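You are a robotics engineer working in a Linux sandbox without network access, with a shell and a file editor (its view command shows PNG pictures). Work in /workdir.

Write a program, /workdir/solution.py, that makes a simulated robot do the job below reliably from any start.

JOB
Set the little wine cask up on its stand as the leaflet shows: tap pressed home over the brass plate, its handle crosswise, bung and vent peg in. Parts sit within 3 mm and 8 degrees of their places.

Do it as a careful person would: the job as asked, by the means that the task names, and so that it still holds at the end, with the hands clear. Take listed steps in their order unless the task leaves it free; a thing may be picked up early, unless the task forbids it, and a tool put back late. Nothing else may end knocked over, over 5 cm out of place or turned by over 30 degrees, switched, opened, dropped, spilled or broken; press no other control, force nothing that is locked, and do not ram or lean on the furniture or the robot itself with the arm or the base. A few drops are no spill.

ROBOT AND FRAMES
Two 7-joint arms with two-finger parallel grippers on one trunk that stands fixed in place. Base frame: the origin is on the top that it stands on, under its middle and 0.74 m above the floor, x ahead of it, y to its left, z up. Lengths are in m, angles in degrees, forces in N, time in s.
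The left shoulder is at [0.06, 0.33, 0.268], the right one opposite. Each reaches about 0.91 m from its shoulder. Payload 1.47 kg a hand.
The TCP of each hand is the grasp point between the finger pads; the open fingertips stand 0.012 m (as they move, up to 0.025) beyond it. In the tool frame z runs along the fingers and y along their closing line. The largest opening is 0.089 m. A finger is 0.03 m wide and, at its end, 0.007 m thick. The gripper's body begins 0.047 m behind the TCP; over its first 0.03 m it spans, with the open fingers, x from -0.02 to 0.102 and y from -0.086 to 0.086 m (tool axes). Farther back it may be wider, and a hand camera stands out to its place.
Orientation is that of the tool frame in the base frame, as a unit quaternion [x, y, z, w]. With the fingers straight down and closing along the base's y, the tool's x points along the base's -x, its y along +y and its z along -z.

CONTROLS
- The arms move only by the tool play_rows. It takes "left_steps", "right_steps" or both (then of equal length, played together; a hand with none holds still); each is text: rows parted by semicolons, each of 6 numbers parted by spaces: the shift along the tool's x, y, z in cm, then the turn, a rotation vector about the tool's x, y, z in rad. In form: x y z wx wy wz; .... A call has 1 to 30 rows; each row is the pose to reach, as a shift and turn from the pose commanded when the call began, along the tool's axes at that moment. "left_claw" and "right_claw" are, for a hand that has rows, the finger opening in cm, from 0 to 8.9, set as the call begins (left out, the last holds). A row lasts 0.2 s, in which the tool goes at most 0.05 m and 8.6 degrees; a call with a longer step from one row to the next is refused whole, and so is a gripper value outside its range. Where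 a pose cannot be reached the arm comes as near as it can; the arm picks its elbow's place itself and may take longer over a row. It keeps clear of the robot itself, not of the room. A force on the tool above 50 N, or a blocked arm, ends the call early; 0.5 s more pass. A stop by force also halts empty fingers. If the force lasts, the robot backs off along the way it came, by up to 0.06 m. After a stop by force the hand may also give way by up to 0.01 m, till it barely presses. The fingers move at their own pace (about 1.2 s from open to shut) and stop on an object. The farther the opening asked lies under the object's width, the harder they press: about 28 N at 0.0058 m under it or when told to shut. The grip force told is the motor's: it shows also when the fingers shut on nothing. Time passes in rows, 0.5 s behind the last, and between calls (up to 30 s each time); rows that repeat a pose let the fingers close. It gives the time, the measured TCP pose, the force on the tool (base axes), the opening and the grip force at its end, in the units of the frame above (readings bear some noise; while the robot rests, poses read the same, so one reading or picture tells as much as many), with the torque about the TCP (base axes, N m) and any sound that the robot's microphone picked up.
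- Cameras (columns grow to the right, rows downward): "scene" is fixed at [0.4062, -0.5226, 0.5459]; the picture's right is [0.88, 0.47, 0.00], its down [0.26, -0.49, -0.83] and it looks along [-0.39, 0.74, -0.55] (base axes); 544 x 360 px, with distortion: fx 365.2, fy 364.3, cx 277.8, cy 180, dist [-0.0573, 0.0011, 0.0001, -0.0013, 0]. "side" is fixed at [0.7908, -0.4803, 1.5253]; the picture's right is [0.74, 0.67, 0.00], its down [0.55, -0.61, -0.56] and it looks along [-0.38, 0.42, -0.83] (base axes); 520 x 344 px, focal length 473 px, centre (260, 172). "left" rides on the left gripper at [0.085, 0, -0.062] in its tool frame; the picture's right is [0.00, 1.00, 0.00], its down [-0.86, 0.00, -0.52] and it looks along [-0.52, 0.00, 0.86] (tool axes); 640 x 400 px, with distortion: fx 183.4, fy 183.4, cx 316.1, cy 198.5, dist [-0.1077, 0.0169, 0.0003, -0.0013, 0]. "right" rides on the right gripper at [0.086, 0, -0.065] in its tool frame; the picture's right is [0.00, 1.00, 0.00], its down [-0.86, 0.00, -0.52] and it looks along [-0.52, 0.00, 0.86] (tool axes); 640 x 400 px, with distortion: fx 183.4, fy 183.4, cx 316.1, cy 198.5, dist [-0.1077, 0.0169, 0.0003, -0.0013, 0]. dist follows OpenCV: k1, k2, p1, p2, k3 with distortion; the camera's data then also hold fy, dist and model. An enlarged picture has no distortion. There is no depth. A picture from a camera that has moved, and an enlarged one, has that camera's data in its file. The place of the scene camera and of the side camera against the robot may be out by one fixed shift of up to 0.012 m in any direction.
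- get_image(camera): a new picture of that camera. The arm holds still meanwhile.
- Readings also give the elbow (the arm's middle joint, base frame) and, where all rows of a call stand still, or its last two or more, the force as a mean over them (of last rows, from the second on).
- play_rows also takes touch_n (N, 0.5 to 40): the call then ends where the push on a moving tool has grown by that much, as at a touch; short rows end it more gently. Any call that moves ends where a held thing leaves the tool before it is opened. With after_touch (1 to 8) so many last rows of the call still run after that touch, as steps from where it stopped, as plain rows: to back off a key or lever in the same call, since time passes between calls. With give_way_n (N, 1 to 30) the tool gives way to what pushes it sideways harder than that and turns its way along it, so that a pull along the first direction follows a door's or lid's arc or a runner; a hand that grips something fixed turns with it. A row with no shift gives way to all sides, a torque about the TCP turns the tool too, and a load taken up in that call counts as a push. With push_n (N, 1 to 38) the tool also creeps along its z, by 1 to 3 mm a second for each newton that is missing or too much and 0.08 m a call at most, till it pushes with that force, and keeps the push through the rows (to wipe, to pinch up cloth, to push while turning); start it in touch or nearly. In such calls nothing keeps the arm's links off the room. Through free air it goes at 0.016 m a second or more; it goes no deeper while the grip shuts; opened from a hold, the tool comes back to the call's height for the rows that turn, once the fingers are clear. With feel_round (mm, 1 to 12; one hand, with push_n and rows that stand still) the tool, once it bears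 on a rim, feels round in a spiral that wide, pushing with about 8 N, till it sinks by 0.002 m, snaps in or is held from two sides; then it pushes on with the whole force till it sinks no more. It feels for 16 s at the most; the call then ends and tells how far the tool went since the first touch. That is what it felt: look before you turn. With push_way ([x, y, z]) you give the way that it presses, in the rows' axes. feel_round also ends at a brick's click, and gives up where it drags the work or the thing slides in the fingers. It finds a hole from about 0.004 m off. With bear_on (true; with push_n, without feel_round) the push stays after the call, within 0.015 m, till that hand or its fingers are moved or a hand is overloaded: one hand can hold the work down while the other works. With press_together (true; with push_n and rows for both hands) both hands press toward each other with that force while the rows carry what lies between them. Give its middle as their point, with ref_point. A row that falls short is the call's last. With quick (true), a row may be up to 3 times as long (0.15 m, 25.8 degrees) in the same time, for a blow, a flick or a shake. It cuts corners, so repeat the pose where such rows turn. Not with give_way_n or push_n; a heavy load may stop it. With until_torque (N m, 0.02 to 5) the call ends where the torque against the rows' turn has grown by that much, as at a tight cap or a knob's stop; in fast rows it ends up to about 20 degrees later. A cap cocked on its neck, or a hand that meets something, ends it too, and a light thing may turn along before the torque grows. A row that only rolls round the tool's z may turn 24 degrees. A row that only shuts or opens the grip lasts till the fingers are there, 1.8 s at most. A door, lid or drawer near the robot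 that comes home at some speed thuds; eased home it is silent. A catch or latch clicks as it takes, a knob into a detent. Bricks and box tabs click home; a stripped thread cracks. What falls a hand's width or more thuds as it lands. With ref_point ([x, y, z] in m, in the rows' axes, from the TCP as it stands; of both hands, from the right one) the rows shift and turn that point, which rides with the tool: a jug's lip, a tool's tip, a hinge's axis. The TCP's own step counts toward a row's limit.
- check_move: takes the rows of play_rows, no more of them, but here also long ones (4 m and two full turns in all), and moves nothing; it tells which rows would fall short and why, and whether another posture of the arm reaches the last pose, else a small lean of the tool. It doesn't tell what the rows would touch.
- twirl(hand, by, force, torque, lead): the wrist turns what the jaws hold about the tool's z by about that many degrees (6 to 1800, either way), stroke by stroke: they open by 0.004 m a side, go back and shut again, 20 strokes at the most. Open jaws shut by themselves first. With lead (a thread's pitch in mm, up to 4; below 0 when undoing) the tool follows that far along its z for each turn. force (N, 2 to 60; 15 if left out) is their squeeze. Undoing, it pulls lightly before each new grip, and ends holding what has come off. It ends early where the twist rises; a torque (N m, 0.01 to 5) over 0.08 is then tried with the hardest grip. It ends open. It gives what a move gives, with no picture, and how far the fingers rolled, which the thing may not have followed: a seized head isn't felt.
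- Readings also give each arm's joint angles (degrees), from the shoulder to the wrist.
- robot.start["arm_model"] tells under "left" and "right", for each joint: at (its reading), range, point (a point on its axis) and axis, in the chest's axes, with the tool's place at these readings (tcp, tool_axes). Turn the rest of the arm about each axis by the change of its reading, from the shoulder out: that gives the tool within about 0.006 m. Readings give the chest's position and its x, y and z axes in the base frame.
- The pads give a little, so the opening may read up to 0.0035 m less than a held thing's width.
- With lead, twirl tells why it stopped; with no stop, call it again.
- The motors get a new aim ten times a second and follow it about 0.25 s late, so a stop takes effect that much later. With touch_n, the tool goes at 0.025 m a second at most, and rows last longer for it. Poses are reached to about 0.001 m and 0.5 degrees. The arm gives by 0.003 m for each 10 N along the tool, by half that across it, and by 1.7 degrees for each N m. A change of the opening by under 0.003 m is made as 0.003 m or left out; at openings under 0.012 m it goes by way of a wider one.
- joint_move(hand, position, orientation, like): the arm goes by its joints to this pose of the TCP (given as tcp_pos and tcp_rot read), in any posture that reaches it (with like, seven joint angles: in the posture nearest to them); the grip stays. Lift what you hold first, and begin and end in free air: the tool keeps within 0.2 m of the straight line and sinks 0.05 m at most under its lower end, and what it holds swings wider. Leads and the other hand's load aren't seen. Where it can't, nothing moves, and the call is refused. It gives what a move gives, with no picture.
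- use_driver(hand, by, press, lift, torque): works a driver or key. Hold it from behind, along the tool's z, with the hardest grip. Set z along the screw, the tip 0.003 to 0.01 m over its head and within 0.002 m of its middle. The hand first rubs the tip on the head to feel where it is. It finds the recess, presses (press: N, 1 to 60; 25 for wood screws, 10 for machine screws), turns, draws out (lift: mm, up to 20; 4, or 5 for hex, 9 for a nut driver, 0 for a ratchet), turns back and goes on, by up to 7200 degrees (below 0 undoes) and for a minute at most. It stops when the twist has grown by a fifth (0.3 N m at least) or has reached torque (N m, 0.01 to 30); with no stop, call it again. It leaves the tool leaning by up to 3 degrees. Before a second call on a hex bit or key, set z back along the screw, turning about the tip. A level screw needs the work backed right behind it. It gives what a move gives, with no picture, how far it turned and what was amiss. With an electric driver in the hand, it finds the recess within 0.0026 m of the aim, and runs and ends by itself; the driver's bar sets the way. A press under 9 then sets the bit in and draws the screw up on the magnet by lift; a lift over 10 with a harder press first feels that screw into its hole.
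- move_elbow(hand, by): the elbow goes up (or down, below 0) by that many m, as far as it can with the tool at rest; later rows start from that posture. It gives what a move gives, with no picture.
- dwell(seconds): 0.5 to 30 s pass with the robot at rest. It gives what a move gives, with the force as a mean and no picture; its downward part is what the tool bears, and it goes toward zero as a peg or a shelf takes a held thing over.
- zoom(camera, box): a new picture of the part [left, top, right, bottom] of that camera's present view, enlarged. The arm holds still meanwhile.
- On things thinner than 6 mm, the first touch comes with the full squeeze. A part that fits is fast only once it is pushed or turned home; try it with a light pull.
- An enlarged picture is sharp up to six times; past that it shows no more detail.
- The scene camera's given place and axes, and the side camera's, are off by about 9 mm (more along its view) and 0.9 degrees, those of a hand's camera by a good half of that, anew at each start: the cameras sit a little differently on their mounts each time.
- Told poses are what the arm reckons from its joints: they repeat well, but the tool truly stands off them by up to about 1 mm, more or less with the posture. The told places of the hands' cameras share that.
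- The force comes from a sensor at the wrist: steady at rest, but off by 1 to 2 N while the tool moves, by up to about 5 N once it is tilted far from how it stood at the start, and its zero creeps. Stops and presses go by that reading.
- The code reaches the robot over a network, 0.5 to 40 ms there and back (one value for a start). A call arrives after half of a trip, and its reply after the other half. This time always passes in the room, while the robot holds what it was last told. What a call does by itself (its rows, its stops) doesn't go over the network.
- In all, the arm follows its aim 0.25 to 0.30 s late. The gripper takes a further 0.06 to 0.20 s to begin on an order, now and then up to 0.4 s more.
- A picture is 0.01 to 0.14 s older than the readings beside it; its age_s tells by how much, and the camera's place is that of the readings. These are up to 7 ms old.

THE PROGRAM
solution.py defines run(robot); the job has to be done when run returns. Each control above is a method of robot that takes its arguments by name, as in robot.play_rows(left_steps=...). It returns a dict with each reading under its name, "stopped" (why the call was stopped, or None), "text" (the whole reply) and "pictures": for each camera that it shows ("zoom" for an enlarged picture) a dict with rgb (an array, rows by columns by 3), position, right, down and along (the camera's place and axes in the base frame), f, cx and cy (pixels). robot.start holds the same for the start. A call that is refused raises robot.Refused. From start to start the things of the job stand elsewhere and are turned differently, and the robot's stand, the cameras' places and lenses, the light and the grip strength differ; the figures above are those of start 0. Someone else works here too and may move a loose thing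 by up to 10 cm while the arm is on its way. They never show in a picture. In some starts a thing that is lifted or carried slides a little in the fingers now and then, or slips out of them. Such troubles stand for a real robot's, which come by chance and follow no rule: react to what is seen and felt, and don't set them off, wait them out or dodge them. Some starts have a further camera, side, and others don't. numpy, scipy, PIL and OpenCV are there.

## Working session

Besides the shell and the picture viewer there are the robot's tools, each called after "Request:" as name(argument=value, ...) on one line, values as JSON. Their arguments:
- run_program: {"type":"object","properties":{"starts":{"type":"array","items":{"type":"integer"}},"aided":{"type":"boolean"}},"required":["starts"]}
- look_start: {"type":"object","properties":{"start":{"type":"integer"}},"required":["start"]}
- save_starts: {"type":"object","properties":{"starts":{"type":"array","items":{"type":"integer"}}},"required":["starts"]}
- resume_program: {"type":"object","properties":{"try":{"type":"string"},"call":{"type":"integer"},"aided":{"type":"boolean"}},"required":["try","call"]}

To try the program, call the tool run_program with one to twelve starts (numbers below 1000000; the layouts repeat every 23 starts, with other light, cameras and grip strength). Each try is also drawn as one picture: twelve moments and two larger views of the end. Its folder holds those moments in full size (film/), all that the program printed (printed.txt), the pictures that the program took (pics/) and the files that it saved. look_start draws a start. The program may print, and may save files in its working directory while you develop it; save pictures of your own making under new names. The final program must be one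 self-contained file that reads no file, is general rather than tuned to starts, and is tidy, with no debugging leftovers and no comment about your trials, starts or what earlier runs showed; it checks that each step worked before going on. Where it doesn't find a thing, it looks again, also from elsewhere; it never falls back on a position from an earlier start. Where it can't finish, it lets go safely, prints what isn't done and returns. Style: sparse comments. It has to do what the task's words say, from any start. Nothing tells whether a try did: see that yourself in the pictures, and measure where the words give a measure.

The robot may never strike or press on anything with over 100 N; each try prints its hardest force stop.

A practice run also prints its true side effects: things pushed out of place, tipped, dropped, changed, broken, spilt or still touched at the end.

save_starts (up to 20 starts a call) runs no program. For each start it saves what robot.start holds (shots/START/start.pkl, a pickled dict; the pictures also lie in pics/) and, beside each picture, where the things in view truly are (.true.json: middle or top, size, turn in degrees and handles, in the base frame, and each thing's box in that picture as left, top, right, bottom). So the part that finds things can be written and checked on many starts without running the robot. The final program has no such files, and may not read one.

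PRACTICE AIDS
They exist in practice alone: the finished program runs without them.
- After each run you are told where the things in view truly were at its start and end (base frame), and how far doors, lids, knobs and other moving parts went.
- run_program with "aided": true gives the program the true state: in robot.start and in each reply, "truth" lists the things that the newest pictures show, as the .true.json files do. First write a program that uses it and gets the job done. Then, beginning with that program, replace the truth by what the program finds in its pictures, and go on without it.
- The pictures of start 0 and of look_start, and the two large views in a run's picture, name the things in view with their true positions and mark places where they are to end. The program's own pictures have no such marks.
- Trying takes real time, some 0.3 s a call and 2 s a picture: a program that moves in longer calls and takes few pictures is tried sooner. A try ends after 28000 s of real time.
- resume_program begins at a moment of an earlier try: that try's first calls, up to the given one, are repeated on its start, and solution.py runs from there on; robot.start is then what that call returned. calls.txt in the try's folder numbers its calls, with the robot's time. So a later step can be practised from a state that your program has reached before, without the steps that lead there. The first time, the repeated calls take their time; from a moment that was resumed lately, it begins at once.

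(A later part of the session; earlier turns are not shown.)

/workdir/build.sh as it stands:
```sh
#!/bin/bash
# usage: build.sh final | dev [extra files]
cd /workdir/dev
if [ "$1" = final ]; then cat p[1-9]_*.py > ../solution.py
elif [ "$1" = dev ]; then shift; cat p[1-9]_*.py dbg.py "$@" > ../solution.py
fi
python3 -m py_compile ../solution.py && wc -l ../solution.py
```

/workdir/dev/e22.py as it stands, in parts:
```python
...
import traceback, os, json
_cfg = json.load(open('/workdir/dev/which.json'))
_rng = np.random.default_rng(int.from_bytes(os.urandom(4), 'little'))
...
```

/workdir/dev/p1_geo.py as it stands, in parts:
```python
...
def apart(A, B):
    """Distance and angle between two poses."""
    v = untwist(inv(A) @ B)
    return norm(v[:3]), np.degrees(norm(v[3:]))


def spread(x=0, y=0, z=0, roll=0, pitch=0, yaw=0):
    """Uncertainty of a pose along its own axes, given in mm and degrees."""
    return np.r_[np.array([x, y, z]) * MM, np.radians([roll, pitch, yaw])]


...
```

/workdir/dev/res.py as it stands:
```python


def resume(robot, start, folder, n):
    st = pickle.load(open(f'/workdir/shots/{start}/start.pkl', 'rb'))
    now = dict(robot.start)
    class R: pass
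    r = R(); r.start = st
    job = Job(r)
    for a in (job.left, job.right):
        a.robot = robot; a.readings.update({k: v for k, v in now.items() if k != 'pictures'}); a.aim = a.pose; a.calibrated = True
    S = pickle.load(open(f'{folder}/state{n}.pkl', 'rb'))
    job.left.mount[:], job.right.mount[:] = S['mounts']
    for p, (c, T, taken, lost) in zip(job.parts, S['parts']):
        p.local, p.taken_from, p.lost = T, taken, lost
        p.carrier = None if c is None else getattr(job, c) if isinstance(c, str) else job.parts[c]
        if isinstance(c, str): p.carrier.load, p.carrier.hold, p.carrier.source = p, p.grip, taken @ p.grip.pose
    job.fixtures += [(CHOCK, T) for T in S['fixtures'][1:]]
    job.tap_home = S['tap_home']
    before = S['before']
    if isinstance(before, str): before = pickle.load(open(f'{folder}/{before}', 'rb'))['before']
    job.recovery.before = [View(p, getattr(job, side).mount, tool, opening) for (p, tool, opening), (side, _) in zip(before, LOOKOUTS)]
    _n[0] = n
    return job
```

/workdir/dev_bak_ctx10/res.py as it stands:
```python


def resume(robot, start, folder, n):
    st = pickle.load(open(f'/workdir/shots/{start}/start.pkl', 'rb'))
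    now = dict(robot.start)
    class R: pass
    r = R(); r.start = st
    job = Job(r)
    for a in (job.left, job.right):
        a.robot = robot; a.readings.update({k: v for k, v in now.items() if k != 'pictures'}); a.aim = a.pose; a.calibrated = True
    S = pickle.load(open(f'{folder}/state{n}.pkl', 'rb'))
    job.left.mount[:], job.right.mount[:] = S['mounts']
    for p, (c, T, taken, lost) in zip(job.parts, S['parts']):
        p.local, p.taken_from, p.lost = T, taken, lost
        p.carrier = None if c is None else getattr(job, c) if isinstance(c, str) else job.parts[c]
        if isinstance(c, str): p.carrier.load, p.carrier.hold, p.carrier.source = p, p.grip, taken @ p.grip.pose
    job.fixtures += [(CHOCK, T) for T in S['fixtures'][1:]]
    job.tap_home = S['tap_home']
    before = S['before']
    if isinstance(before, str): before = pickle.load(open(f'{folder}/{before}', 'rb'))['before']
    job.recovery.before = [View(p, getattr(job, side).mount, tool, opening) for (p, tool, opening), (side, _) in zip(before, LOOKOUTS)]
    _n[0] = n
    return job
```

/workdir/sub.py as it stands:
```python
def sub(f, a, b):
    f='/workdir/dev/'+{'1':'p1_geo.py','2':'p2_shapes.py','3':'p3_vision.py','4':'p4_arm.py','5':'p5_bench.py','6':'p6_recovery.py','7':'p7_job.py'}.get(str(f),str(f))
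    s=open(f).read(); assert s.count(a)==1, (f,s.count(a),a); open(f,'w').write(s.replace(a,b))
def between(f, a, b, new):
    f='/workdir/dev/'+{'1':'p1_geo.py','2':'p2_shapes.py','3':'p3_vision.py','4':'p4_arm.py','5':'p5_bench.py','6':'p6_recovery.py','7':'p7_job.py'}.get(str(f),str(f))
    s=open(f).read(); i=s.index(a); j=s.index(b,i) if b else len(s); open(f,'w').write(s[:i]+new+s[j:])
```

```bash
cd /workdir; python3 - <<'E'
import sys; sys.path.insert(0,'/workdir')
from sub import *
sub(1,'''def spread(x=0''','''def alike(A, B, distance):
    return np.less(apart(A, B), (distance, 10)).all()


def spread(x=0''')
E
./build.sh dev; cat dev/e22.py; cat dev/which.json; sed -n 140,300p dev/p1_geo.py
```

```text
2047 ../solution.py


# experiment: the whole job, with staged drops in fetch
import traceback, os, json
_cfg = json.load(open('/workdir/dev/which.json'))
_rng = np.random.default_rng(int.from_bytes(os.urandom(4), 'little'))
_todo = list(_rng.permutation(_cfg['parts'])[:_cfg.get('count', 9)])
def _name(job, part): return 'saddle%d' % job.saddles.index(part) if part in job.saddles else part.shape.name.split()[-1]
_fetch = Job.fetch
def fetch(job, part, above):
    arm = part.arm
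    if _name(job, part) not in _todo or arm.load is part:
        return _fetch(job, part, above)
    _todo.remove(_name(job, part))
    job.take(part); job.lift(arm); arm.rise(_rng.uniform(0.0, 0.05))
    transit = _rng.random() < _cfg.get('transit', 0.4)
    if transit:
        T = shift(*_rng.uniform(0.1, 0.5) * (job.place(part) - part.pose)[:2, 3]) @ arm.aim @ turn(Z, _rng.uniform(-20, 20))
        attempt(job.go, arm, T)
    arm.move(shift(*_rng.normal(0, 0.003, 2)) @ arm.aim @ twist(np.r_[0, 0, 0, np.radians(_rng.normal(0, 4, 3))]))
    hold = arm.hold; arm.unload(); part.lost = True
    arm.grip(min(0.088, hold.width + 0.012)); log('DROPPED', part.shape.name, 'transit' if transit else 'above', fmt(part.pose), '#%d' % _n[0])
    _save(job)
    raise Trouble('staged drop')
Job.fetch = fetch
_set_up, _fails = Recovery.set_up, []
class Abort(Exception): pass
def set_up(self, part):
    n0 = _n[0]
    try: _set_up(self, part)
    except Trouble as e:
        log('RESULT fail', part.shape.name, 'calls %d-%d' % (n0, _n[0]), e); _fails.append(1)
        if isinstance(e, Lost) or len(_fails) > 3: raise Abort
        raise
    log('RESULT ok', part.shape.name, 'calls %d-%d' % (n0, _n[0]))
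Recovery.set_up = set_up
if 'resume' in _cfg:
    _Job, _run = Job, run
    def run(robot):
        global Job
        start, folder, n, first = _cfg['resume']
        job = resume(robot, start, folder, n)
        steps = job.steps(); steps = steps[[name for name, _ in steps].index(first):]
        job.steps = lambda: steps
        Job = lambda robot: job
        _run(robot)
_run2 = run
def run(robot):
    try: _run2(robot)
    except Abort: print('ABORTED')
{"parts":["bung","peg"],"count":2,"transit":0.5}
        self.name, self.step, self.contrast = name, step, contrast
        self.points, self.ways = np.zeros((0, 3)), np.zeros((0, 3))
        self.corners, self.hulls, self.solids, self.cones = np.zeros((0, 3)), [], [], []

    def _add(self, points, ways):
        self.points = np.vstack([self.points, points * MM])
        self.ways = np.vstack([self.ways, ways])

    def _stations(self, length, least=1):
        n = max(least, round(length / self.step))
        return (np.arange(n)[:, None] + 0.5) / n

    def line(self, a, b):
        a, b = np.array(a, float), np.array(b, float)
        t = self._stations(norm(b - a), 2)
        self._add(a + (0.04 + 0.92 * t) * (b - a), np.tile(unit(b - a), (len(t), 1)))

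    def outline(self, points):
        for a, b in zip(points, points[1:] + points[:1]):
            self.line(a, b)

    def rect(self, x, y, z):
        self.outline([(x[0], y[0], z), (x[1], y[0], z), (x[1], y[1], z), (x[0], y[1], z)])

    def ring(self, centre, axis, radius):
        u, w = across(axis)
        a = 2 * np.pi * self._stations(2 * np.pi * radius, 10)
        self._add(np.array(centre) + radius * (np.cos(a) * u + np.sin(a) * w), np.cos(a) * w - np.sin(a) * u)

    def solid(self, points):
        hull = ConvexHull(np.array(points, float) * MM)
        self.corners = np.vstack([self.corners, hull.points])
        self.hulls.append(hull)
        self.solids.append(np.unique(hull.equations.round(7), axis=0))

    def block(self, x, y, z):
        self.solid([(a, b, c) for a in x for b in y for c in z])

    def box(self, x, y, z, foot=True):
        self.block(x, y, z)
        for c in z if foot else z[1:]:
            self.rect(x, y, c)
        for a in x:
            for b in y:
                self.line((a, b, z[0]), (a, b, z[1]))

    def rounded(self, x, y, z, radius):
        """A box with rounded edges, which show only as outlines."""
        ends = np.array([x, y, z]) + (radius, -radius)
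        corners = np.array([(a, b, c) for a in ends[0] for b in ends[1] for c in ends[2]])
        for k, axis in enumerate((X, Y, Z)):
            t = self._stations(ends[k, 1] - ends[k, 0]) * (ends[k, 1] - ends[k, 0])
            for start in corners[corners[:, k] == ends[k, 0]]:
                self.cones.append(((start + t * axis) * MM, np.full_like(t, radius * MM), 0, axis))
        ways = unit(np.array([(a, b, c) for a in (-1, 0, 1) for b in (-1, 0, 1) for c in (-1, 0, 1)], float))
        self.solid((corners[:, None] + radius * ways).reshape(-1, 3))

    def plate(self, profile, half, pieces, smooth=()):
        """A profile in x and z, drawn out along y; pieces are its convex parts, smooth the x where it has no corner."""
        for y in (-half, half):
            self.outline([(x, y, z) for x, z in profile])
        for x, z in profile:
            if abs(x) not in smooth:
                self.line((x, -half, z), (x, half, z))
        for piece in pieces:
            self.solid([(x, y, z) for x, z in piece for y in (-half, half)])

    def turned(self, origin, axis, profile, rings=None):
        """A convex body of revolution from (station, radius) pairs."""
        origin = np.array(origin, float)
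        u, w = across(axis)
        for k in range(len(profile)) if rings is None else rings:
            self.ring(origin + profile[k][0] * axis, axis, profile[k][1])
        for (t0, r0), (t1, r1) in zip(profile, profile[1:]):
            s = self._stations(t1 - t0)
            self.cones.append(((origin + (t0 + s * (t1 - t0)) * axis) * MM, (r0 + s * (r1 - r0)) * MM,
                               (r1 - r0) / (t1 - t0), axis))
        self.solid([origin + t * axis + r * (np.cos(a) * u + np.sin(a) * w)
                    for t, r in profile for a in np.arange(16) * np.pi / 8])

    @property
    def core(self):
        return self.hulls[0].points.mean(0)

    @cached_property
    def middle(self):
        return (self.corners.min(0) + self.corners.max(0)) / 2

    @cached_property
    def size(self):
        return np.ptp(self.corners, axis=0).max()

    @cached_property
    def skin(self):
        """Points along the edges of the solids."""
        pairs = [hull.points[face[[k - 1, k]]] for hull in self.hulls for face in hull.simplices for k in range(3)]
        points = np.vstack([np.linspace(a, b, 2 + int(norm(b - a) / 0.007)) for a, b in pairs])
        return np.unique(points.round(4), axis=0)

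    def edges(self, eye):
        """Edge points and their directions, with the outlines of round surfaces as seen from eye."""
        points, ways = [self.points], [self.ways]
        for centres, radii, slope, axis in self.cones:
            d = eye - centres
            height = d @ axis[:, None]
            out = d - height * axis
            cos = (radii + slope * height) / np.maximum(norm(out, axis=1, keepdims=True), 1e-9)
            ok = abs(cos[:, 0]) < 0.98
            cos, out = cos[ok], unit(out[ok])
            for side in (-1, 1):
                radial = cos * out + side * np.sqrt(1 - cos ** 2) * np.cross(axis, out)
                points.append(centres[ok] + radii[ok] * radial)
                ways.append(unit(axis + slope * radial))
        return np.vstack(points), np.vstack(ways)

    def gaps(self, points):
        """About how far each point stays outside the solids; below 0 inside."""
        gaps = np.ones(points.shape[:-1])
        for hull, planes in zip(self.hulls, self.solids):
            outside = np.array(np.maximum(hull.min_bound - points, points - hull.max_bound).max(-1))
            near = outside < 0.04
            outside[near] = (points[near] @ planes[:, :3].T + planes[:, 3]).max(-1)
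            gaps = np.minimum(gaps, outside)
        return gaps

    def hides(self, eye, points, margin):
        """Which points lie behind the solids, grown by margin."""
        hidden = np.zeros(len(points), bool)
        rays = points - eye
        for planes in self.solids:
            start = planes[:, :3] @ eye + planes[:, 3] - margin
            rate = rays @ planes[:, :3].T
            t = -start / np.where(abs(rate) < 1e-12, 1e-12, rate)
            enter = np.where(rate <= -1e-12, t, 0).max(1)
            leave = np.where(rate > -1e-12, t, 1).min(1)
            hidden |= np.maximum(enter, 0) < np.minimum(leave, 1)
        return hidden


def clearance(points, things):
    """How far each point stays from the (shape, pose) pairs."""
    gaps = np.ones(np.shape(points)[:-1])
    for shape, T in things:
        gaps = np.minimum(gaps, shape.gaps(apply(inv(T), points)))
    return gaps


def gap(shape, T, things):
    """About how far a shape at T stays from the bench and from the (shape, pose) pairs near it."""
    points, middle = apply(T, shape.skin), apply(T, shape.middle)
    gaps = [points[:, 2].min()]
    for other, pose in things:
        if other.gaps(apply(inv(pose), middle)) < 0.7 * shape.size:
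            theirs = apply(inv(T) @ pose, other.skin)
            gaps += [other.gaps(apply(inv(pose), points)).min(),
                     shape.gaps(theirs[norm(theirs - shape.middle, axis=1) < 0.7 * shape.size]).min(initial=1)]
    return min(gaps)
```

```bash
cd /workdir; cat dev/p2_shapes.py dev/p3_vision.py
```

```text
SLOTS = (-65, 15)
TRAY_HOLES = ((-80, 5.5), (-25, 5.3), (30, 8.5), (80, 3.1))


def make_base():
    s = Shape("base", 5)
    s.block((-110, 110), (-60, 60), (0, 20))
    s.rect((-110, 110), (-60, 60), 20)
    s.ring((75, 0, 20.5), Z, 25.8)
    s.step = 2.5
    for x in SLOTS:
        s.rect((x - 6.35, x + 6.35), (-25.4, 25.4), 20)
    return s


def make_saddle():
    s = Shape("saddle", 2.5)
    horn = [(6.8, 49), (19.5, 52), (31, 58.7), (40.3, 68), (46, 68)]
    half = [(6.8, 29)] + horn + [(46, 15), (25, 15), (25, 0)]
    pieces = [[(-x, z), (x, z), (x, 29), (-x, 29)] for x, z in ((46, 15), (25, 0))]
    for side in (-1, 1):
        pieces += [[(side * a[0], 15), (side * a[0], a[1]), (side * b[0], b[1]), (side * (b[0] + 1e-3), 15)]
                   for a, b in zip(horn, horn[1:])]
        pieces.append([(side * 6.8, 15), (side * 6.8, 49), (side * 46, 58), (side * 46, 15)])
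    s.plate(half + [(-x, z) for x, z in half[::-1]], 6, pieces, smooth=(19.5, 31))
    return s


def make_rail():
    s = Shape("rail", 3, contrast=60)
    half = [(58, 20), (58, 0), (46.7, 0), (46.7, 7.3), (33.3, 7.3), (33.3, 0)]
    s.plate(half + [(-x, z) for x, z in half[::-1]], 6, [[(-58, 7.3), (58, 7.3), (58, 20), (-58, 20)]])
    for x in ((-58, -46.7), (-33.3, 33.3), (46.7, 58)):
        s.block(x, (-6, 6), (0, 20))
    return s


def make_rack():
    s = Shape("rack", 4)
    for y in ((-54.5, -42.5), (-27.5, 27.5), (42.5, 54.5)):
        s.block((-49.7, 49.7), y, (0, 15))
        s.rect((-49.7, 49.7), y, 15)
        for x in (-40, 40):
            s.ring((x, sum(y) / 2, 17), Z, 3.1)
    return s


def cask_radius(x):
    return 52 - 7.8 * (x / 70) ** 2


def make_cask():
    s = Shape("cask", 5)
    s.turned((0, 0, 0), X, [(x, cask_radius(x)) for x in np.linspace(-70, 70, 9)], rings=[])
    for hoop_edge in (20, 29.1, 58, 69.2):
        for side in (-1, 1):
            s.ring((side * hoop_edge, 0, 0), X, cask_radius(hoop_edge))
    s.step = 2
    for lug in ((-27, -22), (22, 27)):
        s.box(lug, (-10.6, 10.6), (51.5, 75), foot=False)
    s.ring((0, 0, 51.7), Z, 8.37)
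    return s


def make_tray():
    s = Shape("tray", 5)
    s.block((-110, 110), (-22, 22), (0, 18))
    s.rect((-110, 110), (-22, 22), 18)
    return s


def make_hole(x, radius):
    s = Shape("tray hole", radius / 7)
    s.ring((x, 0, 18), Z, radius)
    s.corners = s.points
    return s


def make_chock():
    s = Shape("chock", 5)
    for ends in ((-46, -34), (34, 46)):
        s.block(ends, (-46, 46), (0, 27))
        s.block((-34, 34), ends, (0, 12))
    return s


def make_trunk():
    """The robot's columns and middle, with the room that the arms leave them."""
    s = Shape("trunk", 50)
    for y in (-330, 330):
        s.turned((60, y, 0), Z, [(0, 72), (330, 72)])
    s.turned((10, -5, 0), Z, [(0, 67), (140, 67)])
    s.turned((25, -5, 0), unit(Z - 0.18 * X), [(0, 45), (500, 45)])
    return s


def make_back():
    """The strip behind the robot, where the leaflet stands."""
    s = Shape("back of the bench", 50)
    s.solid([(x, y, z) for y in (-400, 700) for x, z in ((-75, 0), (-300, 0), (-150, 280), (-300, 280))])
    return s


def make_tap():
    s = Shape("tap", 1.5)
    s.turned((0, 0, 0), Z, [(-9.1, 9), (12, 9)])
    s.ring((0, 0, 12), Z, 6.35)
    s.turned((0, 0, 0), Z, [(-29, 5), (-9.1, 5)], rings=[0])
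    s.turned((0, 0, 0), -X, [(7, 7), (30, 7)], rings=[1])
    s.turned((0, 0, 0), -X, [(30, 7), (32, 9), (36, 9)], rings=[1, 2])
    s.turned((0, 0, 0), -X, [(36, 5.5), (47, 5.5), (49, 4.2)], rings=[2])
    return s


def make_handle():
    s = Shape("handle", 1.5)
    s.rounded((-3.8, 3.8), (-15, 15), (4, 20), 1.9)
    s.turned((0, 0, 0), Z, [(0, 7), (4, 7)])
    s.turned((0, 0, 0), Z, [(-16, 3.7), (-14.8, 4.7), (0, 4.7)], rings=[0])
    return s


def make_bung():
    s = Shape("bung", 1.5)
    s.turned((0, 0, 0), Z, [(0, 13), (12, 13)])
    s.ring((0, 0, 12), Z, 4.15)
    s.turned((0, 0, 0), Z, [(-13, 7), (-11.5, 8), (0, 8)], rings=[0])
    return s


def make_peg():
    s = Shape("vent peg", 1.2)
    s.turned((0, 0, 0), Z, [(0, 5.9), (13, 6.5), (17, 4.5)], rings=[0, 2])
    s.turned((0, 0, 0), Z, [(-15, 1.8), (-14, 2.5), (0, 2.5)], rings=[1])
    return s


def make_head():
    s = Shape("cask head", 4)
    s.ring((70, 0, 0), X, 44.3)
    s.ring((70, 0, 0), X, 38)
    s.step = 0.7
    s.ring((60, 0, -20), X, 5.85)
    s.corners = s.points
    return s


def fingertip(opening):
    """How far the fingertips stand beyond the TCP; the linkage swings them forward as they close."""
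    return np.sqrt(0.055 ** 2 - (opening / 2 - 0.0089) ** 2) - 0.030


def make_gripper(opening):
    s = Shape("gripper", 5)
    w, tip = opening / 2 / MM, fingertip(opening) / MM
    for side in (-1, 1):
        s.solid([(x, side * y, z) for x in (-15.5, 15.5)
                 for y, z in ((w, tip), (w + 8, tip), (w, tip - 42), (w + 16, tip - 42))])
        s.solid([(x, side * y, z) for x in (-19, 19)
                 for y, z in ((w + 4, tip - 40), (w + 26, tip - 36), (w + 45, tip - 62), (10, -70), (60, -70))])
    s.solid([(a * x, b * y, z) for x, y in ((40, 42), (22, 60)) for a, b, z in product((-1, 1), (-1, 1), (-200, -46))])
    return s


@cache
def make_hand(opening):
    s = make_gripper(opening)
    s.solid([(x, y, z) for y in (-25, 25) for x, z in ((40, -45), (106, -45), (106, -90), (55, -190), (40, -190))])
    s.turned((0, 0, 0), Z, [(-200, 60), (-170, 60)])
    return s


BASE, SADDLE, RAIL, RACK, CASK, TRAY = make_base(), make_saddle(), make_rail(), make_rack(), make_cask(), make_tray()
HEAD, TAP, HANDLE, BUNG, PEG = make_head(), make_tap(), make_handle(), make_bung(), make_peg()
CHOCK, TRUNK, BACK = make_chock(), make_trunk(), make_back()


class Grip(NamedTuple):
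    """The tool's pose in a part's frame, the part's width there, and the opening before and after."""
    pose: np.ndarray
    width: float
    opening: float


def pinch(point, axis, width, spare=12):
    """Two faces to hold a part by, as a grip that is yet to be turned about its closing line and set to a depth."""
    u, w = across(axis)
    return Grip(frame(np.array(point) * MM, [w, axis, u]), width * MM, (width + spare) * MM)


PINCHES = {
    SADDLE: [pinch((x, 0, 42), X, 39.2, 4.5) for x in (-26.4, 26.4)] + [pinch((0, 0, 8), X, 50)]
    + [pinch((x, 0, z), Y, 12) for x in (-32, 32) for z in (28, 45)],
    RAIL: [pinch((x, 0, 12), Y, 12) for x in (-50, -22, 0, 22, 50)] + [pinch((x, 0, 10), Z, 20) for x in (-22, 0, 22)],
    CASK: [pinch((0, 0, 64), X, 54, 16)] + [pinch((x, 0, 64), Y, 21.2) for x in (-24.5, 24.5)],
    TAP: [pinch((-20, 0, 0), X, 58, 8), pinch((0, 0, 2), Y, 18, 10), pinch((0, 0, -21), X, 10, 10),
          pinch((-34, 0, 0), Y, 18, 10), pinch((-34, 0, 0), Z, 18, 10)],
    HANDLE: [pinch((x, 0, z), Y, 30, 8) for x in (-2.5, 2.5) for z in (9, 16)]
    + [pinch((0, 0, 14), X, 8, 10), pinch((0, 0, -8), Y, 9.4, 8)],
    BUNG: [pinch((0, 0, z), Y, 26, 8) for z in (4, 8, 11)] + [pinch((0, 0, -7), Y, 16, 8)],
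    PEG: [pinch((0, 0, z), Y, 12.7, 8) for z in (6, 11)]}


BINS = 8


def edge_maps(image, contrast=5.0):
    """For each edge direction, a map from 0 to 1 of how clearly a sharp edge runs through each pixel."""
    gx = cv2.Sobel(image, cv2.CV_32F, 1, 0, ksize=1)
    gy = cv2.Sobel(image, cv2.CV_32F, 0, 1, ksize=1)
    maps = []
    for a in np.arange(BINS) * np.pi / BINS:
        c, s = np.cos(a), np.sin(a)
        along, beside = np.zeros((2, 9, 9), np.float32)
        for t in range(-3, 4):
            along[round(4 + t * c), round(4 - t * s)] += 1 / 7
        for t in (-4, 4):
            beside[round(4 + t * s), round(4 + t * c)] = 0.4
        g = cv2.filter2D(cv2.addWeighted(gx, c, gy, s, 0), -1, along)
        g = np.sqrt(cv2.transform(g * g, np.ones((1, 3), np.float32)))
        maps.append(np.maximum(0, g - cv2.filter2D(g, -1, beside)))
    maps = np.array(maps)
    maps *= maps >= 0.75 * maps.max(0)
    return maps / (maps + contrast)


def edge_bin(normals):
    return np.round(np.arctan2(normals[:, 1], normals[:, 0]) * BINS / np.pi).astype(int) % BINS


class View:
    """A picture with its camera; mount is the correction of the camera's told pose."""

    def __init__(self, picture, mount, tool=None, opening=0.0):
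        self.image = cv2.GaussianBlur(np.asarray(picture["rgb"], np.float32), (0, 0), 0.8)
        self.size = np.array(self.image.shape[1::-1])
        self.focal = np.array([picture["f"], picture.get("fy", picture["f"])])
        self.centre = np.array([picture["cx"], picture["cy"]]) - 0.5
        self.dist = np.array(picture.get("dist", np.zeros(5)), float)
        self.told = frame(picture["position"], [picture[k] for k in ("right", "down", "along")])
        self.mount, self.tool, self.opening = mount, tool, opening
        self.hand = [] if tool is None else [(make_gripper(opening), tool)]
        self._maps = None

    @property
    def pose(self):
        return self.told @ self.mount

    @property
    def maps(self):
        if self._maps is None:
            self._maps = edge_maps(self.image)
        return self._maps

    def pixels(self, C):
        """Pixels of points given in the camera's frame; far off the picture where it can't see them."""
        xy = C[..., :2] / np.maximum(C[..., 2:], 1e-3)
        x, y = xy[..., 0], xy[..., 1]
        r = np.minimum(x * x + y * y, 7.0)
        k1, k2, p1, p2 = self.dist[:4]
        bent = xy * (1 + k1 * r + k2 * r * r)[..., None]
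        bent += np.stack([2 * p1 * x * y + p2 * (r + 2 * x * x), p1 * (r + 2 * y * y) + 2 * p2 * x * y], -1)
        return np.where(C[..., 2:] > 0.01, np.clip(bent * self.focal + self.centre, -9999, 9999), -9999)

    def project(self, points):
        return self.pixels(apply(inv(self.pose), points))

    def inside(self, uv):
        return ((uv > 5) & (uv < self.size - 6)).all(-1)

    def sample(self, uv):
        uv = uv.astype(np.float32)
        return cv2.remap(self.image, uv[..., 0], uv[..., 1], cv2.INTER_LINEAR, borderMode=cv2.BORDER_REPLICATE)

    def sees(self, points, others=()):
        ok = self.inside(self.project(points))
        for shape, T in list(others) + self.hand:
            back = inv(T)
            ok[ok] = ~shape.hides(apply(back, self.pose[:3, 3]), apply(back, points[ok]), 0.3 * MM)
        return ok

    def trace(self, shape, T, others=()):
        """The visible edge points of a part: pixels, edge normals, and pixel motion for twists of the part."""
        eye = apply(inv(T), self.pose[:3, 3])
        P, D = shape.edges(eye)
        ok = self.sees(apply(T, P), others)
        ok[ok] = ~shape.hides(eye, P[ok], -0.15 * MM)
        ok &= norm(np.cross(unit(P - eye), D), axis=1) > 0.2
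        M = inv(self.pose) @ T
        P, D, R = P[ok], D[ok], M[:3, :3]
        C = apply(M, P)
        uv = self.pixels(C)
        rate = np.stack([(self.pixels(C + 1e-6 * e) - uv) / 1e-6 for e in (X, Y, Z)], -1)
        tangent = unit(np.einsum("nij,nj->ni", rate, D @ R.T))
        return uv, tangent[:, ::-1] * (-1, 1), np.concatenate([rate @ R, np.cross(P[:, None], rate @ R)], 2)

    def nearest_edges(self, uv, normals, reach):
        """Offset along each normal to the likeliest edge within about reach pixels, and its strength from 0 to 1."""
        steps = np.arange(-reach - 5, reach + 5.1, 0.5)
        lines = uv[:, None] + steps[:, None] * normals[:, None]
        tangents = (normals[:, ::-1] * (-1, 1))[:, None]
        profile = np.mean([self.sample(lines + t * tangents) for t in (-3, -1.5, 0, 1.5, 3)], 0)
        slope = norm(profile[:, 4:] - profile[:, :-4], axis=2)
        sharp = np.maximum(0, slope[:, 7:-7] - 0.8 * np.minimum(slope[:, :-14], slope[:, 14:]))
        slope, steps = slope[:, 6:-6], steps[9:-9]
        peak = (slope[:, 1:-1] >= slope[:, :-2]) & (slope[:, 1:-1] >= slope[:, 2:])
        strength = peak * sharp / (sharp + 5.0)
        i, k = np.arange(len(uv)), (strength * np.exp(-0.5 * (steps / reach) ** 2)).argmax(1)
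        a, b, c = slope[i, k], slope[i, k + 1], slope[i, k + 2]
        return steps[k] + 0.25 * np.clip((a - c) / np.minimum(a - 2 * b + c, -1e-6), -1, 1), strength[i, k]


def scan(views, shape, T, sigma, others):
    """The best two distinct matches on a grid over the pose's three least certain freedoms."""
    traces = [(view, *view.trace(shape, T, others)) for view in views]
    traces = [t for t in traces if len(t[1])]
    if not traces:
        return
    motion = np.sqrt(np.mean(np.concatenate([t[3] for t in traces]) ** 2, (0, 1)) * 2) * sigma
    free = [k for k in np.argsort(-motion)[:3] if motion[k] > 0.8]
    if not free:
        return
    step = max(1.5, (np.prod(5 * motion[free]) / 12000) ** (1 / len(free)))
    axes = [np.arange(-n, n + 1) * step / m for m in motion[free] for n in [int(2.5 * m / step + 0.5)]]
    grid = np.stack(np.meshgrid(*axes), -1).reshape(-1, len(free))
    score, count = np.zeros(len(grid)), 0
    for view, uv, normals, rate in traces:
        some = slice(None, None, 1 + len(uv) // 350)
        width = 2 * int(step / 2 + 0.3) + 1
        maps = np.array([cv2.blur(cv2.dilate(m, np.ones((width, width))), (3, 3)) for m in view.maps])
        moved = uv[some] + np.tensordot(grid * sigma[free], rate[some][:, :, free], (1, 2))
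        at = np.clip(moved + 0.5, 0, view.size - 1).astype(np.int32)
        score += maps[edge_bin(normals[some]), at[..., 1], at[..., 0]].sum(1)
        count += at.shape[1]
    score, v = score / count - 0.004 * (grid ** 2).sum(1), np.zeros(6)
    for _ in range(2):
        best = grid[score.argmax()]
        v[free] = best * sigma[free]
        yield T @ twist(v)
        score[norm((grid - best) * motion[free], axis=1) < 3 * step] = -1


def deviation(prior, T, sigma):
    """How far T is from prior, in units of its uncertainty."""
    return np.divide(untwist(inv(prior) @ T), sigma, out=np.zeros(6), where=sigma > 0)


def refine(views, shape, T, prior, sigma, others, reaches=(5, 4, 3, 2, 2)):
    """Robust least squares on the offsets of the edges."""
    for reach in reaches:
        rows = [np.zeros((0, 8))]
        for view in views:
            uv, normals, rate = view.trace(shape, T, others)
            if len(uv):
                rows.append(np.column_stack([*view.nearest_edges(uv, normals, reach),
                                             np.einsum("ni,nij->nj", normals, rate) * sigma]))
        rows = np.vstack(rows)
        offset, strength, J = rows[:, 0], rows[:, 1], rows[:, 2:]
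        sofar, v = deviation(prior, T, sigma), np.zeros(6)
        for width in (1.0, 0.6, 0.4, 0.4):
            w = 0.5 * strength ** 2 / (1 + ((offset - J @ v) / (width * reach)) ** 2) ** 2
            v = np.linalg.solve(J.T @ (J * w[:, None]) + np.eye(6), J.T @ (w * offset) - sofar)
        T = T @ twist(v * sigma)
    return T


def edge_hits(views, shape, T, others):
    """From 0 to 1 for each visible edge point: how well it lies on an edge; and how far it faces the part's x and y."""
    hits, weights = [np.zeros(0)], [np.zeros((0, 2))]
    for view in views:
        uv, normals, rate = view.trace(shape, T, others)
        if len(uv):
            offset, strength = view.nearest_edges(uv, normals, 2)
            hits.append(np.minimum(1, strength / 0.6) * np.exp(-0.5 * (offset / 1.2) ** 2))
            weights.append(unit(np.einsum("ni,nij->nj", normals, rate[:, :, :3]))[:, :2] ** 2)
    return np.concatenate(hits), np.concatenate(weights)


def match(views, shape, T, others=()):
    """From 0 to 1: how well the part's visible edges lie on edges in the pictures, also those that run crosswise."""
    hits, weights = edge_hits(views, shape, T, others)
    overall = hits.sum() / max(len(hits), 30)
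    return (overall + min((hits @ weights + 2 * overall) / (weights.sum(0) + 2))) / 2


def support(views, shape, T, others=()):
    """Like match, but summed, so that a pose gains nothing by hiding edges."""
    return (edge_hits(views, shape, T, others)[0] - 0.4).sum()


def fit(views, shape, T, sigma, others=()):
    """Pose of a part near T, and its match."""
    found = [refine(views, shape, start, T, sigma, others) for start in (T, *scan(views, shape, T, sigma, others))]
    best = max(found, key=lambda pose: support(views, shape, pose, others) - norm(deviation(T, pose, sigma)) ** 2 / 2)
    return best, match(views, shape, best, others)


def plan_grid(centre, half, cell, z):
    ticks = np.arange(-half, half + 1) * cell
    return np.stack(np.broadcast_arrays(centre[0] + ticks, centre[1] + ticks[:, None], z), -1)


def peaks(score, count, spacing):
    """Rows and columns of the highest values, no two within spacing of each other."""
    score = score.copy()
    for _ in range(count):
        j, i = np.unravel_index(score.argmax(), score.shape)
        yield j, i
        score[max(0, j - spacing):j + spacing + 1, max(0, i - spacing):i + spacing + 1] = -np.inf


def candidates(views, shape, rests, centre, radius, period, others, count):
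    """Likely poses of a part, count for each way it may rest, from plan views at its edges' heights; best first."""
    extent = max(norm(apply(rest, shape.corners)[:, :2], axis=1).max() for rest in rests)
    cell = min(1.25 * MM, norm(shape.corners, axis=1).max() / 40)
    margin, half, layer = int(extent / cell) + 2, int(radius / cell), 5 * cell
    spots = plan_grid(centre, half, cell, 0)[::2, ::2]

    @cache
    def windows(level):
        total = 0
        for view in views:
            uv = view.project(plan_grid(centre, half + margin, cell, level * layer))
            found = edge_maps(view.sample(uv), shape.contrast) * view.inside(uv).astype(np.float32)
            near = [cv2.blur(cv2.dilate(m, np.ones((3, 3))), (3, 3)) for m in found]
            total += np.array([m - 0.7 * cv2.blur(m, (15, 15)) for m in near])
        return sliding_window_view(total, (2 * half + 1,) * 2, (1, 2))[..., ::2, ::2]

    found = []
    for rest in rests:
        eye = apply(inv(rest), Z)
        P, D = shape.edges(eye)
        ok = np.flatnonzero(~shape.hides(eye, P, -0.15 * MM) & (abs(D @ rest[2, :3]) < 0.8))
        weight, ok = np.sqrt(len(ok)), ok[::1 + len(ok) // 160]
        P, D = apply(rest, P[ok]), D[ok] @ rest[:3, :3].T
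        levels, yaws, scores = np.round(P[:, 2] / layer), np.arange(0, period, min(15, 250 / margin)), []
        for yaw in yaws:
            R = turn(Z, yaw)[:2, :2]
            i, j = np.round(P[:, :2] @ R.T / cell).astype(int).T + margin
            bins = edge_bin((D[:, :2] @ R.T)[:, ::-1] * (-1, 1))
            scores.append(sum(windows(level)[bins[k], j[k], i[k]].sum(0)
                              for level in np.unique(levels) for k in [levels == level]))
        score, best = np.max(scores, 0) / len(ok), np.argmax(scores, 0)
        score[clearance(spots + Z * apply(rest, shape.core)[2], others) < 3 * MM] = -1
        found += [(weight * score[j, i], flat(*spots[j, i], yaws[best[j, i]]) @ rest)
                  for j, i in peaks(score, count, margin // 3)]
    return [T for _, T in sorted(found, key=lambda f: -f[0])]


def resting(shape, T):
    """The part, turned by T, on the bench with its middle over the origin."""
    return shift(*-apply(T, shape.middle)[:2], -apply(T, shape.corners)[:, 2].min()) @ T


def leanings(shape, period):
    """The part on the bench, tilted every way; of tilts that look alike, only one."""
    for pitch in range(0, 181, 15):
        count = max(1, round(np.sin(np.radians(pitch)) * period / 15))
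        for yaw in np.arange(count) * period / count:
            yield resting(shape, turn(X, pitch) @ turn(Z, yaw))


def tumbled(views, shape, period, spot, radius, others, guesses):
    """Pose of a part that lies anyhow near spot, on something about as high, or as one of the guesses; its match."""
    rests = [raised(T, max(spot[2], 0.014) + dz) for T in leanings(shape, period) for dz in (-0.013, 0.003)]
    sigma = spread(3, 3, 3, 6, 6, 4)
    found = [refine(views, shape, T, T, sigma, others, (12, 8, 5, 4, 3))
             for T in guesses + candidates(views, shape, rests, spot, radius, 360, others, 1)[:60]]
    for scale, count in ((1, 8), (0.5, 4), (0.3, 1)):
        found = sorted(found, key=lambda T: -support(views, shape, T, others))[:count]
        found = [fit(views, shape, T, sigma * scale, others)[0] for T in found]
    return found[0], np.mean([fit([view], shape, found[0], sigma * 0.1, others)[1] for view in views])


def changes(before, after, size, others):
    """Spots on the bench where a thing of about that size shows in the later picture alone, each after its score."""
    cell = 2 * MM
    grid = plan_grid(after.tool[:2, 3] - (0.03, 0), 125, cell, 0.022)
    old, new = (norm(np.gradient(np.log(view.sample(view.project(grid)) + 20), axis=(0, 1)), axis=(0, 3))
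                for view in (before, after))
    seen = after.sees(grid.reshape(-1, 3), others).reshape(new.shape).astype(np.float32)
    fresh = np.clip(new - 1.3 * cv2.dilate(old, np.ones((3, 3))) - 0.01, 0, 0.05) * cv2.erode(seen, np.ones((5, 5)))
    score = cv2.GaussianBlur(fresh, (0, 0), size / 3 / cell)
    return [(score[j, i], grid[j, i] * (1, 1, 0)) for j, i in peaks(score, 8, int((0.015 + size / 2) / cell))]


def camera_mount(sightings, shape):
    """Mount correction that reconciles (view, fitted pose) pairs of one part; that part's pose, and the misfit."""
    marks = shape.points[::8]
    seen = [apply(inv(view.pose) @ T, marks) for view, T in sightings]
    first = sightings[0][1]

    def part(v):
        return flat(first[0, 3] + v[6], first[1, 3] + v[7], 0, bearing(first) + np.degrees(v[8]))

    def misfit(v):
        rows = []
        for (view, _), C in zip(sightings, seen):
            D = apply(inv(view.told @ twist(v[:6])) @ part(v), marks)
            rows.append((unit(D) - unit(C)) * norm(C, axis=1, keepdims=True) / MM)
        return np.r_[np.concatenate(rows).ravel(), v[:6] / spread(5, 5, 10, 0.5, 0.5, 0.5)]
    best = least_squares(misfit, np.zeros(9), x_scale=0.01)
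    return twist(best.x[:6]), part(best.x), np.sqrt(3 * np.mean(best.fun[:-6] ** 2)) * MM
```

```bash
cd /workdir; echo '{"parts":["saddle0","saddle1","rail"],"count":2,"transit":0.7}' > dev/which.json; ./build.sh dev res.py e22.py
```

```text
2120 ../solution.py
```

Request:
run_program(starts=[162,144,2,3,8,11,14,19], aided=true)

```text
start 162: the program ran to its end; ended at 733 s after 481 calls; force stops 0; side effects: none; picture: runs/039_start162/film.png
truly, at the start (base frame, m): cask stand base middle [0.199, 0.127, 0.01], turned 115.0 degrees; cask saddle middle [0.16, -0.12, 0.034], turned 90.0 degrees; cask saddle middle [0.09, -0.12, 0.034], turned 90.0 degrees; notched rail middle [0.242, -0.106, 0.01], turned 80.0 degrees; little wine cask middle [0.01, 0.15, 0.07], turned -180.0 degrees; tap handle middle [0.175, 0.42, 0.02], turned -180.0 degrees; wooden bung middle [0.175, 0.475, 0.018], turned 90.0 degrees; vent peg middle [0.175, 0.525, 0.019], turned 90.0 degrees; brass tap middle [0.175, 0.345, 0.022], turned -180.0 degrees
truly, at the end (base frame, m): cask stand base middle [0.211, 0.127, 0.01], turned 111.0 degrees; cask saddle middle [0.205, 0.141, 0.039], turned -159.0 degrees; cask saddle middle [0.234, 0.066, 0.039], turned -159.0 degrees; notched rail middle [0.219, 0.103, 0.037], turned 112.0 degrees; little wine cask middle [0.22, 0.102, 0.115], turned -158.0 degrees; tap handle middle [0.185, 0.191, 0.097], turned -159.0 degrees; wooden bung middle [0.22, 0.102, 0.155], turned 112.0 degrees; vent peg middle [0.22, 0.102, 0.168], turned 111.0 degrees; brass tap middle [0.192, 0.172, 0.074], turned -158.0 degrees
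rear saddle in its slot: staged drop
rail in the saddles: staged drop

start 144: the program ran to its end; ended at 1032 s after 586 calls; force stops 0; side effects: none; picture: runs/039_start144/film.png
truly, at the start (base frame, m): cask stand base middle [0.22, 0.105, 0.01], turned 94.0 degrees; cask saddle middle [0.21, -0.12, 0.034], turned 90.0 degrees; cask saddle middle [0.14, -0.12, 0.034], turned 90.0 degrees; notched rail middle [0.297, -0.148, 0.01], turned 115.0 degrees; little wine cask middle [0.06, 0.15, 0.07], turned 180.0 degrees; tap handle middle [0.225, 0.42, 0.02], turned -180.0 degrees; wooden bung middle [0.225, 0.475, 0.018], turned 90.0 degrees; vent peg middle [0.225, 0.525, 0.019], turned 90.0 degrees; brass tap middle [0.225, 0.345, 0.022], turned -180.0 degrees
truly, at the end (base frame, m): cask stand base middle [0.22, 0.105, 0.01], turned 94.0 degrees; cask saddle middle [0.219, 0.121, 0.039], turned -176.0 degrees; cask saddle middle [0.224, 0.04, 0.039], turned -176.0 degrees; notched rail middle [0.222, 0.08, 0.037], turned 94.0 degrees; little wine cask middle [0.221, 0.081, 0.116], turned -176.0 degrees; tap handle middle [0.215, 0.176, 0.098], turned -176.0 degrees; wooden bung middle [0.222, 0.08, 0.155], turned 94.0 degrees; vent peg middle [0.221, 0.08, 0.169], turned 93.0 degrees; brass tap middle [0.216, 0.156, 0.075], turned -176.0 degrees
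front saddle in its slot: staged drop
rail in the saddles: staged drop

start 2: the program ran to its end; ended at 1334 s after 694 calls; force stops 0; side effects: none; picture: runs/039_start2/film.png
truly, at the start (base frame, m): cask stand base middle [0.239, 0.109, 0.01], turned 117.0 degrees; cask saddle middle [0.21, -0.12, 0.034], turned 90.0 degrees; cask saddle middle [0.14, -0.12, 0.034], turned 90.0 degrees; notched rail middle [0.263, -0.13, 0.01], turned 102.0 degrees; little wine cask middle [0.06, 0.15, 0.07], turned -180.0 degrees; tap handle middle [0.225, 0.42, 0.02], turned -180.0 degrees; wooden bung middle [0.225, 0.475, 0.018], turned 90.0 degrees; vent peg middle [0.225, 0.525, 0.019], turned 90.0 degrees; brass tap middle [0.225, 0.345, 0.022], turned -180.0 degrees
truly, at the end (base frame, m): cask stand base middle [0.239, 0.109, 0.01], turned 117.0 degrees; cask saddle middle [0.233, 0.123, 0.039], turned 27.0 degrees; cask saddle middle [0.269, 0.05, 0.039], turned -153.0 degrees; notched rail middle [0.25, 0.086, 0.037], turned -63.0 degrees; little wine cask middle [0.251, 0.086, 0.116], turned -153.0 degrees; tap handle middle [0.208, 0.172, 0.098], turned -154.0 degrees; wooden bung middle [0.251, 0.086, 0.155], turned 116.0 degrees; vent peg middle [0.251, 0.086, 0.168], turned 117.0 degrees; brass tap middle [0.217, 0.154, 0.075], turned -153.0 degrees
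front saddle in its slot: staged drop
rail in the saddles: staged drop

start 3: the program ran to its end; ended at 1069 s after 576 calls; force stops 0; side effects: tcask peg on the floor; picture: runs/039_start3/film.png
truly, at the start (base frame, m): cask stand base middle [0.241, 0.168, 0.01], turned 62.0 degrees; cask saddle middle [0.21, -0.12, 0.034], turned 90.0 degrees; cask saddle middle [0.14, -0.12, 0.034], turned 90.0 degrees; notched rail middle [0.262, -0.074, 0.01], turned 85.0 degrees; little wine cask middle [0.06, 0.15, 0.07], turned -180.0 degrees; tap handle middle [0.225, 0.42, 0.02], turned -180.0 degrees; wooden bung middle [0.225, 0.475, 0.018], turned 90.0 degrees; vent peg middle [0.225, 0.525, 0.019], turned 90.0 degrees; brass tap middle [0.225, 0.345, 0.022], turned -180.0 degrees
truly, at the end (base frame, m): cask stand base middle [0.241, 0.169, 0.01], turned 62.0 degrees; cask saddle middle [0.249, 0.182, 0.039], turned 152.0 degrees; cask saddle middle [0.211, 0.111, 0.039], turned 152.0 degrees; notched rail middle [0.23, 0.146, 0.037], turned 62.0 degrees; little wine cask middle [0.23, 0.146, 0.115], turned 152.0 degrees; tap handle middle [0.275, 0.23, 0.097], turned 151.0 degrees; wooden bung middle [0.23, 0.145, 0.155], turned 62.0 degrees; vent peg middle [0.724, 0.095, -0.734], turned 60.0 degrees; brass tap middle [0.266, 0.213, 0.075], turned 152.0 degrees; leaflet middle [-0.198, 0.244, 0.133], turned 88.0 degrees
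front saddle in its slot: staged drop
rail in the saddles: staged drop
cask on the saddles: the cask left the fingers
vent peg in: the vent peg left the fingers
ABORTED

start 8: the program ran to its end; ended at 1158 s after 642 calls; force stops 0; side effects: none; picture: runs/039_start8/film.png
truly, at the start (base frame, m): cask stand base middle [0.184, 0.103, 0.01], turned 110.0 degrees; cask saddle middle [0.16, -0.12, 0.034], turned 90.0 degrees; cask saddle middle [0.09, -0.12, 0.034], turned 90.0 degrees; notched rail middle [0.224, -0.117, 0.01], turned 63.0 degrees; little wine cask middle [0.01, 0.15, 0.07], turned -180.0 degrees; tap handle middle [0.175, 0.42, 0.02], turned -180.0 degrees; wooden bung middle [0.175, 0.475, 0.018], turned 90.0 degrees; vent peg middle [0.175, 0.525, 0.019], turned 90.0 degrees; brass tap middle [0.175, 0.345, 0.022], turned -180.0 degrees
truly, at the end (base frame, m): cask stand base middle [0.195, 0.104, 0.01], turned 106.0 degrees; cask saddle middle [0.191, 0.118, 0.039], turned 16.0 degrees; cask saddle middle [0.213, 0.041, 0.039], turned -164.0 degrees; notched rail middle [0.202, 0.079, 0.037], turned 106.0 degrees; little wine cask middle [0.202, 0.079, 0.116], turned -164.0 degrees; tap handle middle [0.175, 0.42, 0.02], turned -180.0 degrees; wooden bung middle [0.175, 0.475, 0.018], turned 90.0 degrees; vent peg middle [0.175, 0.525, 0.019], turned 90.0 degrees; brass tap middle [0.181, 0.153, 0.074], turned -165.0 degrees
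front saddle in its slot: staged drop
rail in the saddles: staged drop
rail in the saddles: the fingers did not close square on the rail
tap pressed home: the tap does not sit right
tap pressed home: the tap does not sit right
tap pressed home: the tap does not sit right
tap pressed home: the tap does not sit right
tap pressed home: the tap does not sit right
tap pressed home: the tap does not sit right
tap pressed home: the tap does not sit right
Not done: tap pressed home; cask in the middle; handle in the tap; bung in; vent peg in; last look at the cask; last look at the handle

start 11: the program ran to its end; ended at 879 s after 530 calls; force stops 0; side effects: none; picture: runs/039_start11/film.png
truly, at the start (base frame, m): cask stand base middle [0.161, 0.104, 0.01], turned 84.0 degrees; cask saddle middle [0.16, -0.12, 0.034], turned 90.0 degrees; cask saddle middle [0.09, -0.12, 0.034], turned 90.0 degrees; notched rail middle [0.263, -0.165, 0.01], turned 107.0 degrees; little wine cask middle [0.01, 0.15, 0.07], turned -180.0 degrees; tap handle middle [0.175, 0.42, 0.02], turned -180.0 degrees; wooden bung middle [0.175, 0.475, 0.018], turned 90.0 degrees; vent peg middle [0.175, 0.525, 0.019], turned 90.0 degrees; brass tap middle [0.175, 0.345, 0.022], turned -180.0 degrees
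truly, at the end (base frame, m): cask stand base middle [0.161, 0.104, 0.01], turned 84.0 degrees; cask saddle middle [0.162, 0.119, 0.039], turned -5.0 degrees; cask saddle middle [0.154, 0.039, 0.039], turned 174.0 degrees; notched rail middle [0.158, 0.079, 0.037], turned -96.0 degrees; little wine cask middle [0.158, 0.08, 0.116], turned 175.0 degrees; tap handle middle [0.167, 0.175, 0.098], turned 175.0 degrees; wooden bung middle [0.159, 0.079, 0.155], turned 85.0 degrees; vent peg middle [0.158, 0.079, 0.168], turned 84.0 degrees; brass tap middle [0.165, 0.155, 0.075], turned 175.0 degrees
front saddle in its slot: staged drop
rail in the saddles: staged drop

start 14: the program ran to its end; ended at 1360 s after 712 calls; force stops 0; side effects: none; picture: runs/039_start14/film.png
truly, at the start (base frame, m): cask stand base middle [0.168, 0.109, 0.01], turned 78.0 degrees; cask saddle middle [0.16, -0.12, 0.034], turned 90.0 degrees; cask saddle middle [0.09, -0.12, 0.034], turned 90.0 degrees; notched rail middle [0.242, -0.092, 0.01], turned 110.0 degrees; little wine cask middle [0.01, 0.15, 0.07], turned -180.0 degrees; tap handle middle [0.175, 0.42, 0.02], turned -180.0 degrees; wooden bung middle [0.175, 0.475, 0.018], turned 90.0 degrees; vent peg middle [0.175, 0.525, 0.019], turned 90.0 degrees; brass tap middle [0.175, 0.345, 0.022], turned -180.0 degrees
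truly, at the end (base frame, m): cask stand base middle [0.168, 0.109, 0.01], turned 78.0 degrees; cask saddle middle [0.171, 0.124, 0.039], turned -12.0 degrees; cask saddle middle [0.154, 0.045, 0.039], turned 168.0 degrees; notched rail middle [0.162, 0.084, 0.037], turned 78.0 degrees; little wine cask middle [0.163, 0.084, 0.116], turned 168.0 degrees; tap handle middle [0.183, 0.178, 0.097], turned 166.0 degrees; wooden bung middle [0.163, 0.083, 0.155], turned 78.0 degrees; vent peg middle [0.162, 0.084, 0.169], turned 78.0 degrees; brass tap middle [0.178, 0.158, 0.075], turned 168.0 degrees
front saddle in its slot: staged drop
rail in the saddles: staged drop
cask on the saddles: the cask left the fingers

start 19: the program ran to its end; ended at 1132 s after 616 calls; force stops 0; side effects: none; picture: runs/039_start19/film.png
truly, at the start (base frame, m): cask stand base middle [0.204, 0.174, 0.01], turned 92.0 degrees; cask saddle middle [0.21, -0.12, 0.034], turned 90.0 degrees; cask saddle middle [0.14, -0.12, 0.034], turned 90.0 degrees; notched rail middle [0.271, -0.17, 0.01], turned 85.0 degrees; little wine cask middle [0.06, 0.15, 0.07], turned -180.0 degrees; tap handle middle [0.225, 0.42, 0.02], turned -180.0 degrees; wooden bung middle [0.225, 0.475, 0.018], turned 90.0 degrees; vent peg middle [0.225, 0.525, 0.019], turned 90.0 degrees; brass tap middle [0.225, 0.345, 0.022], turned -180.0 degrees
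truly, at the end (base frame, m): cask stand base middle [0.203, 0.175, 0.01], turned 92.0 degrees; cask saddle middle [0.203, 0.19, 0.039], turned -178.0 degrees; cask saddle middle [0.205, 0.109, 0.039], turned -178.0 degrees; notched rail middle [0.204, 0.15, 0.037], turned -88.0 degrees; little wine cask middle [0.204, 0.149, 0.116], turned -178.0 degrees; tap handle middle [0.201, 0.245, 0.098], turned -178.0 degrees; wooden bung middle [0.204, 0.149, 0.155], turned 91.0 degrees; vent peg middle [0.204, 0.149, 0.168], turned 92.0 degrees; brass tap middle [0.202, 0.225, 0.075], turned -178.0 degrees
rear saddle in its slot: staged drop
rail in the saddles: staged drop
```

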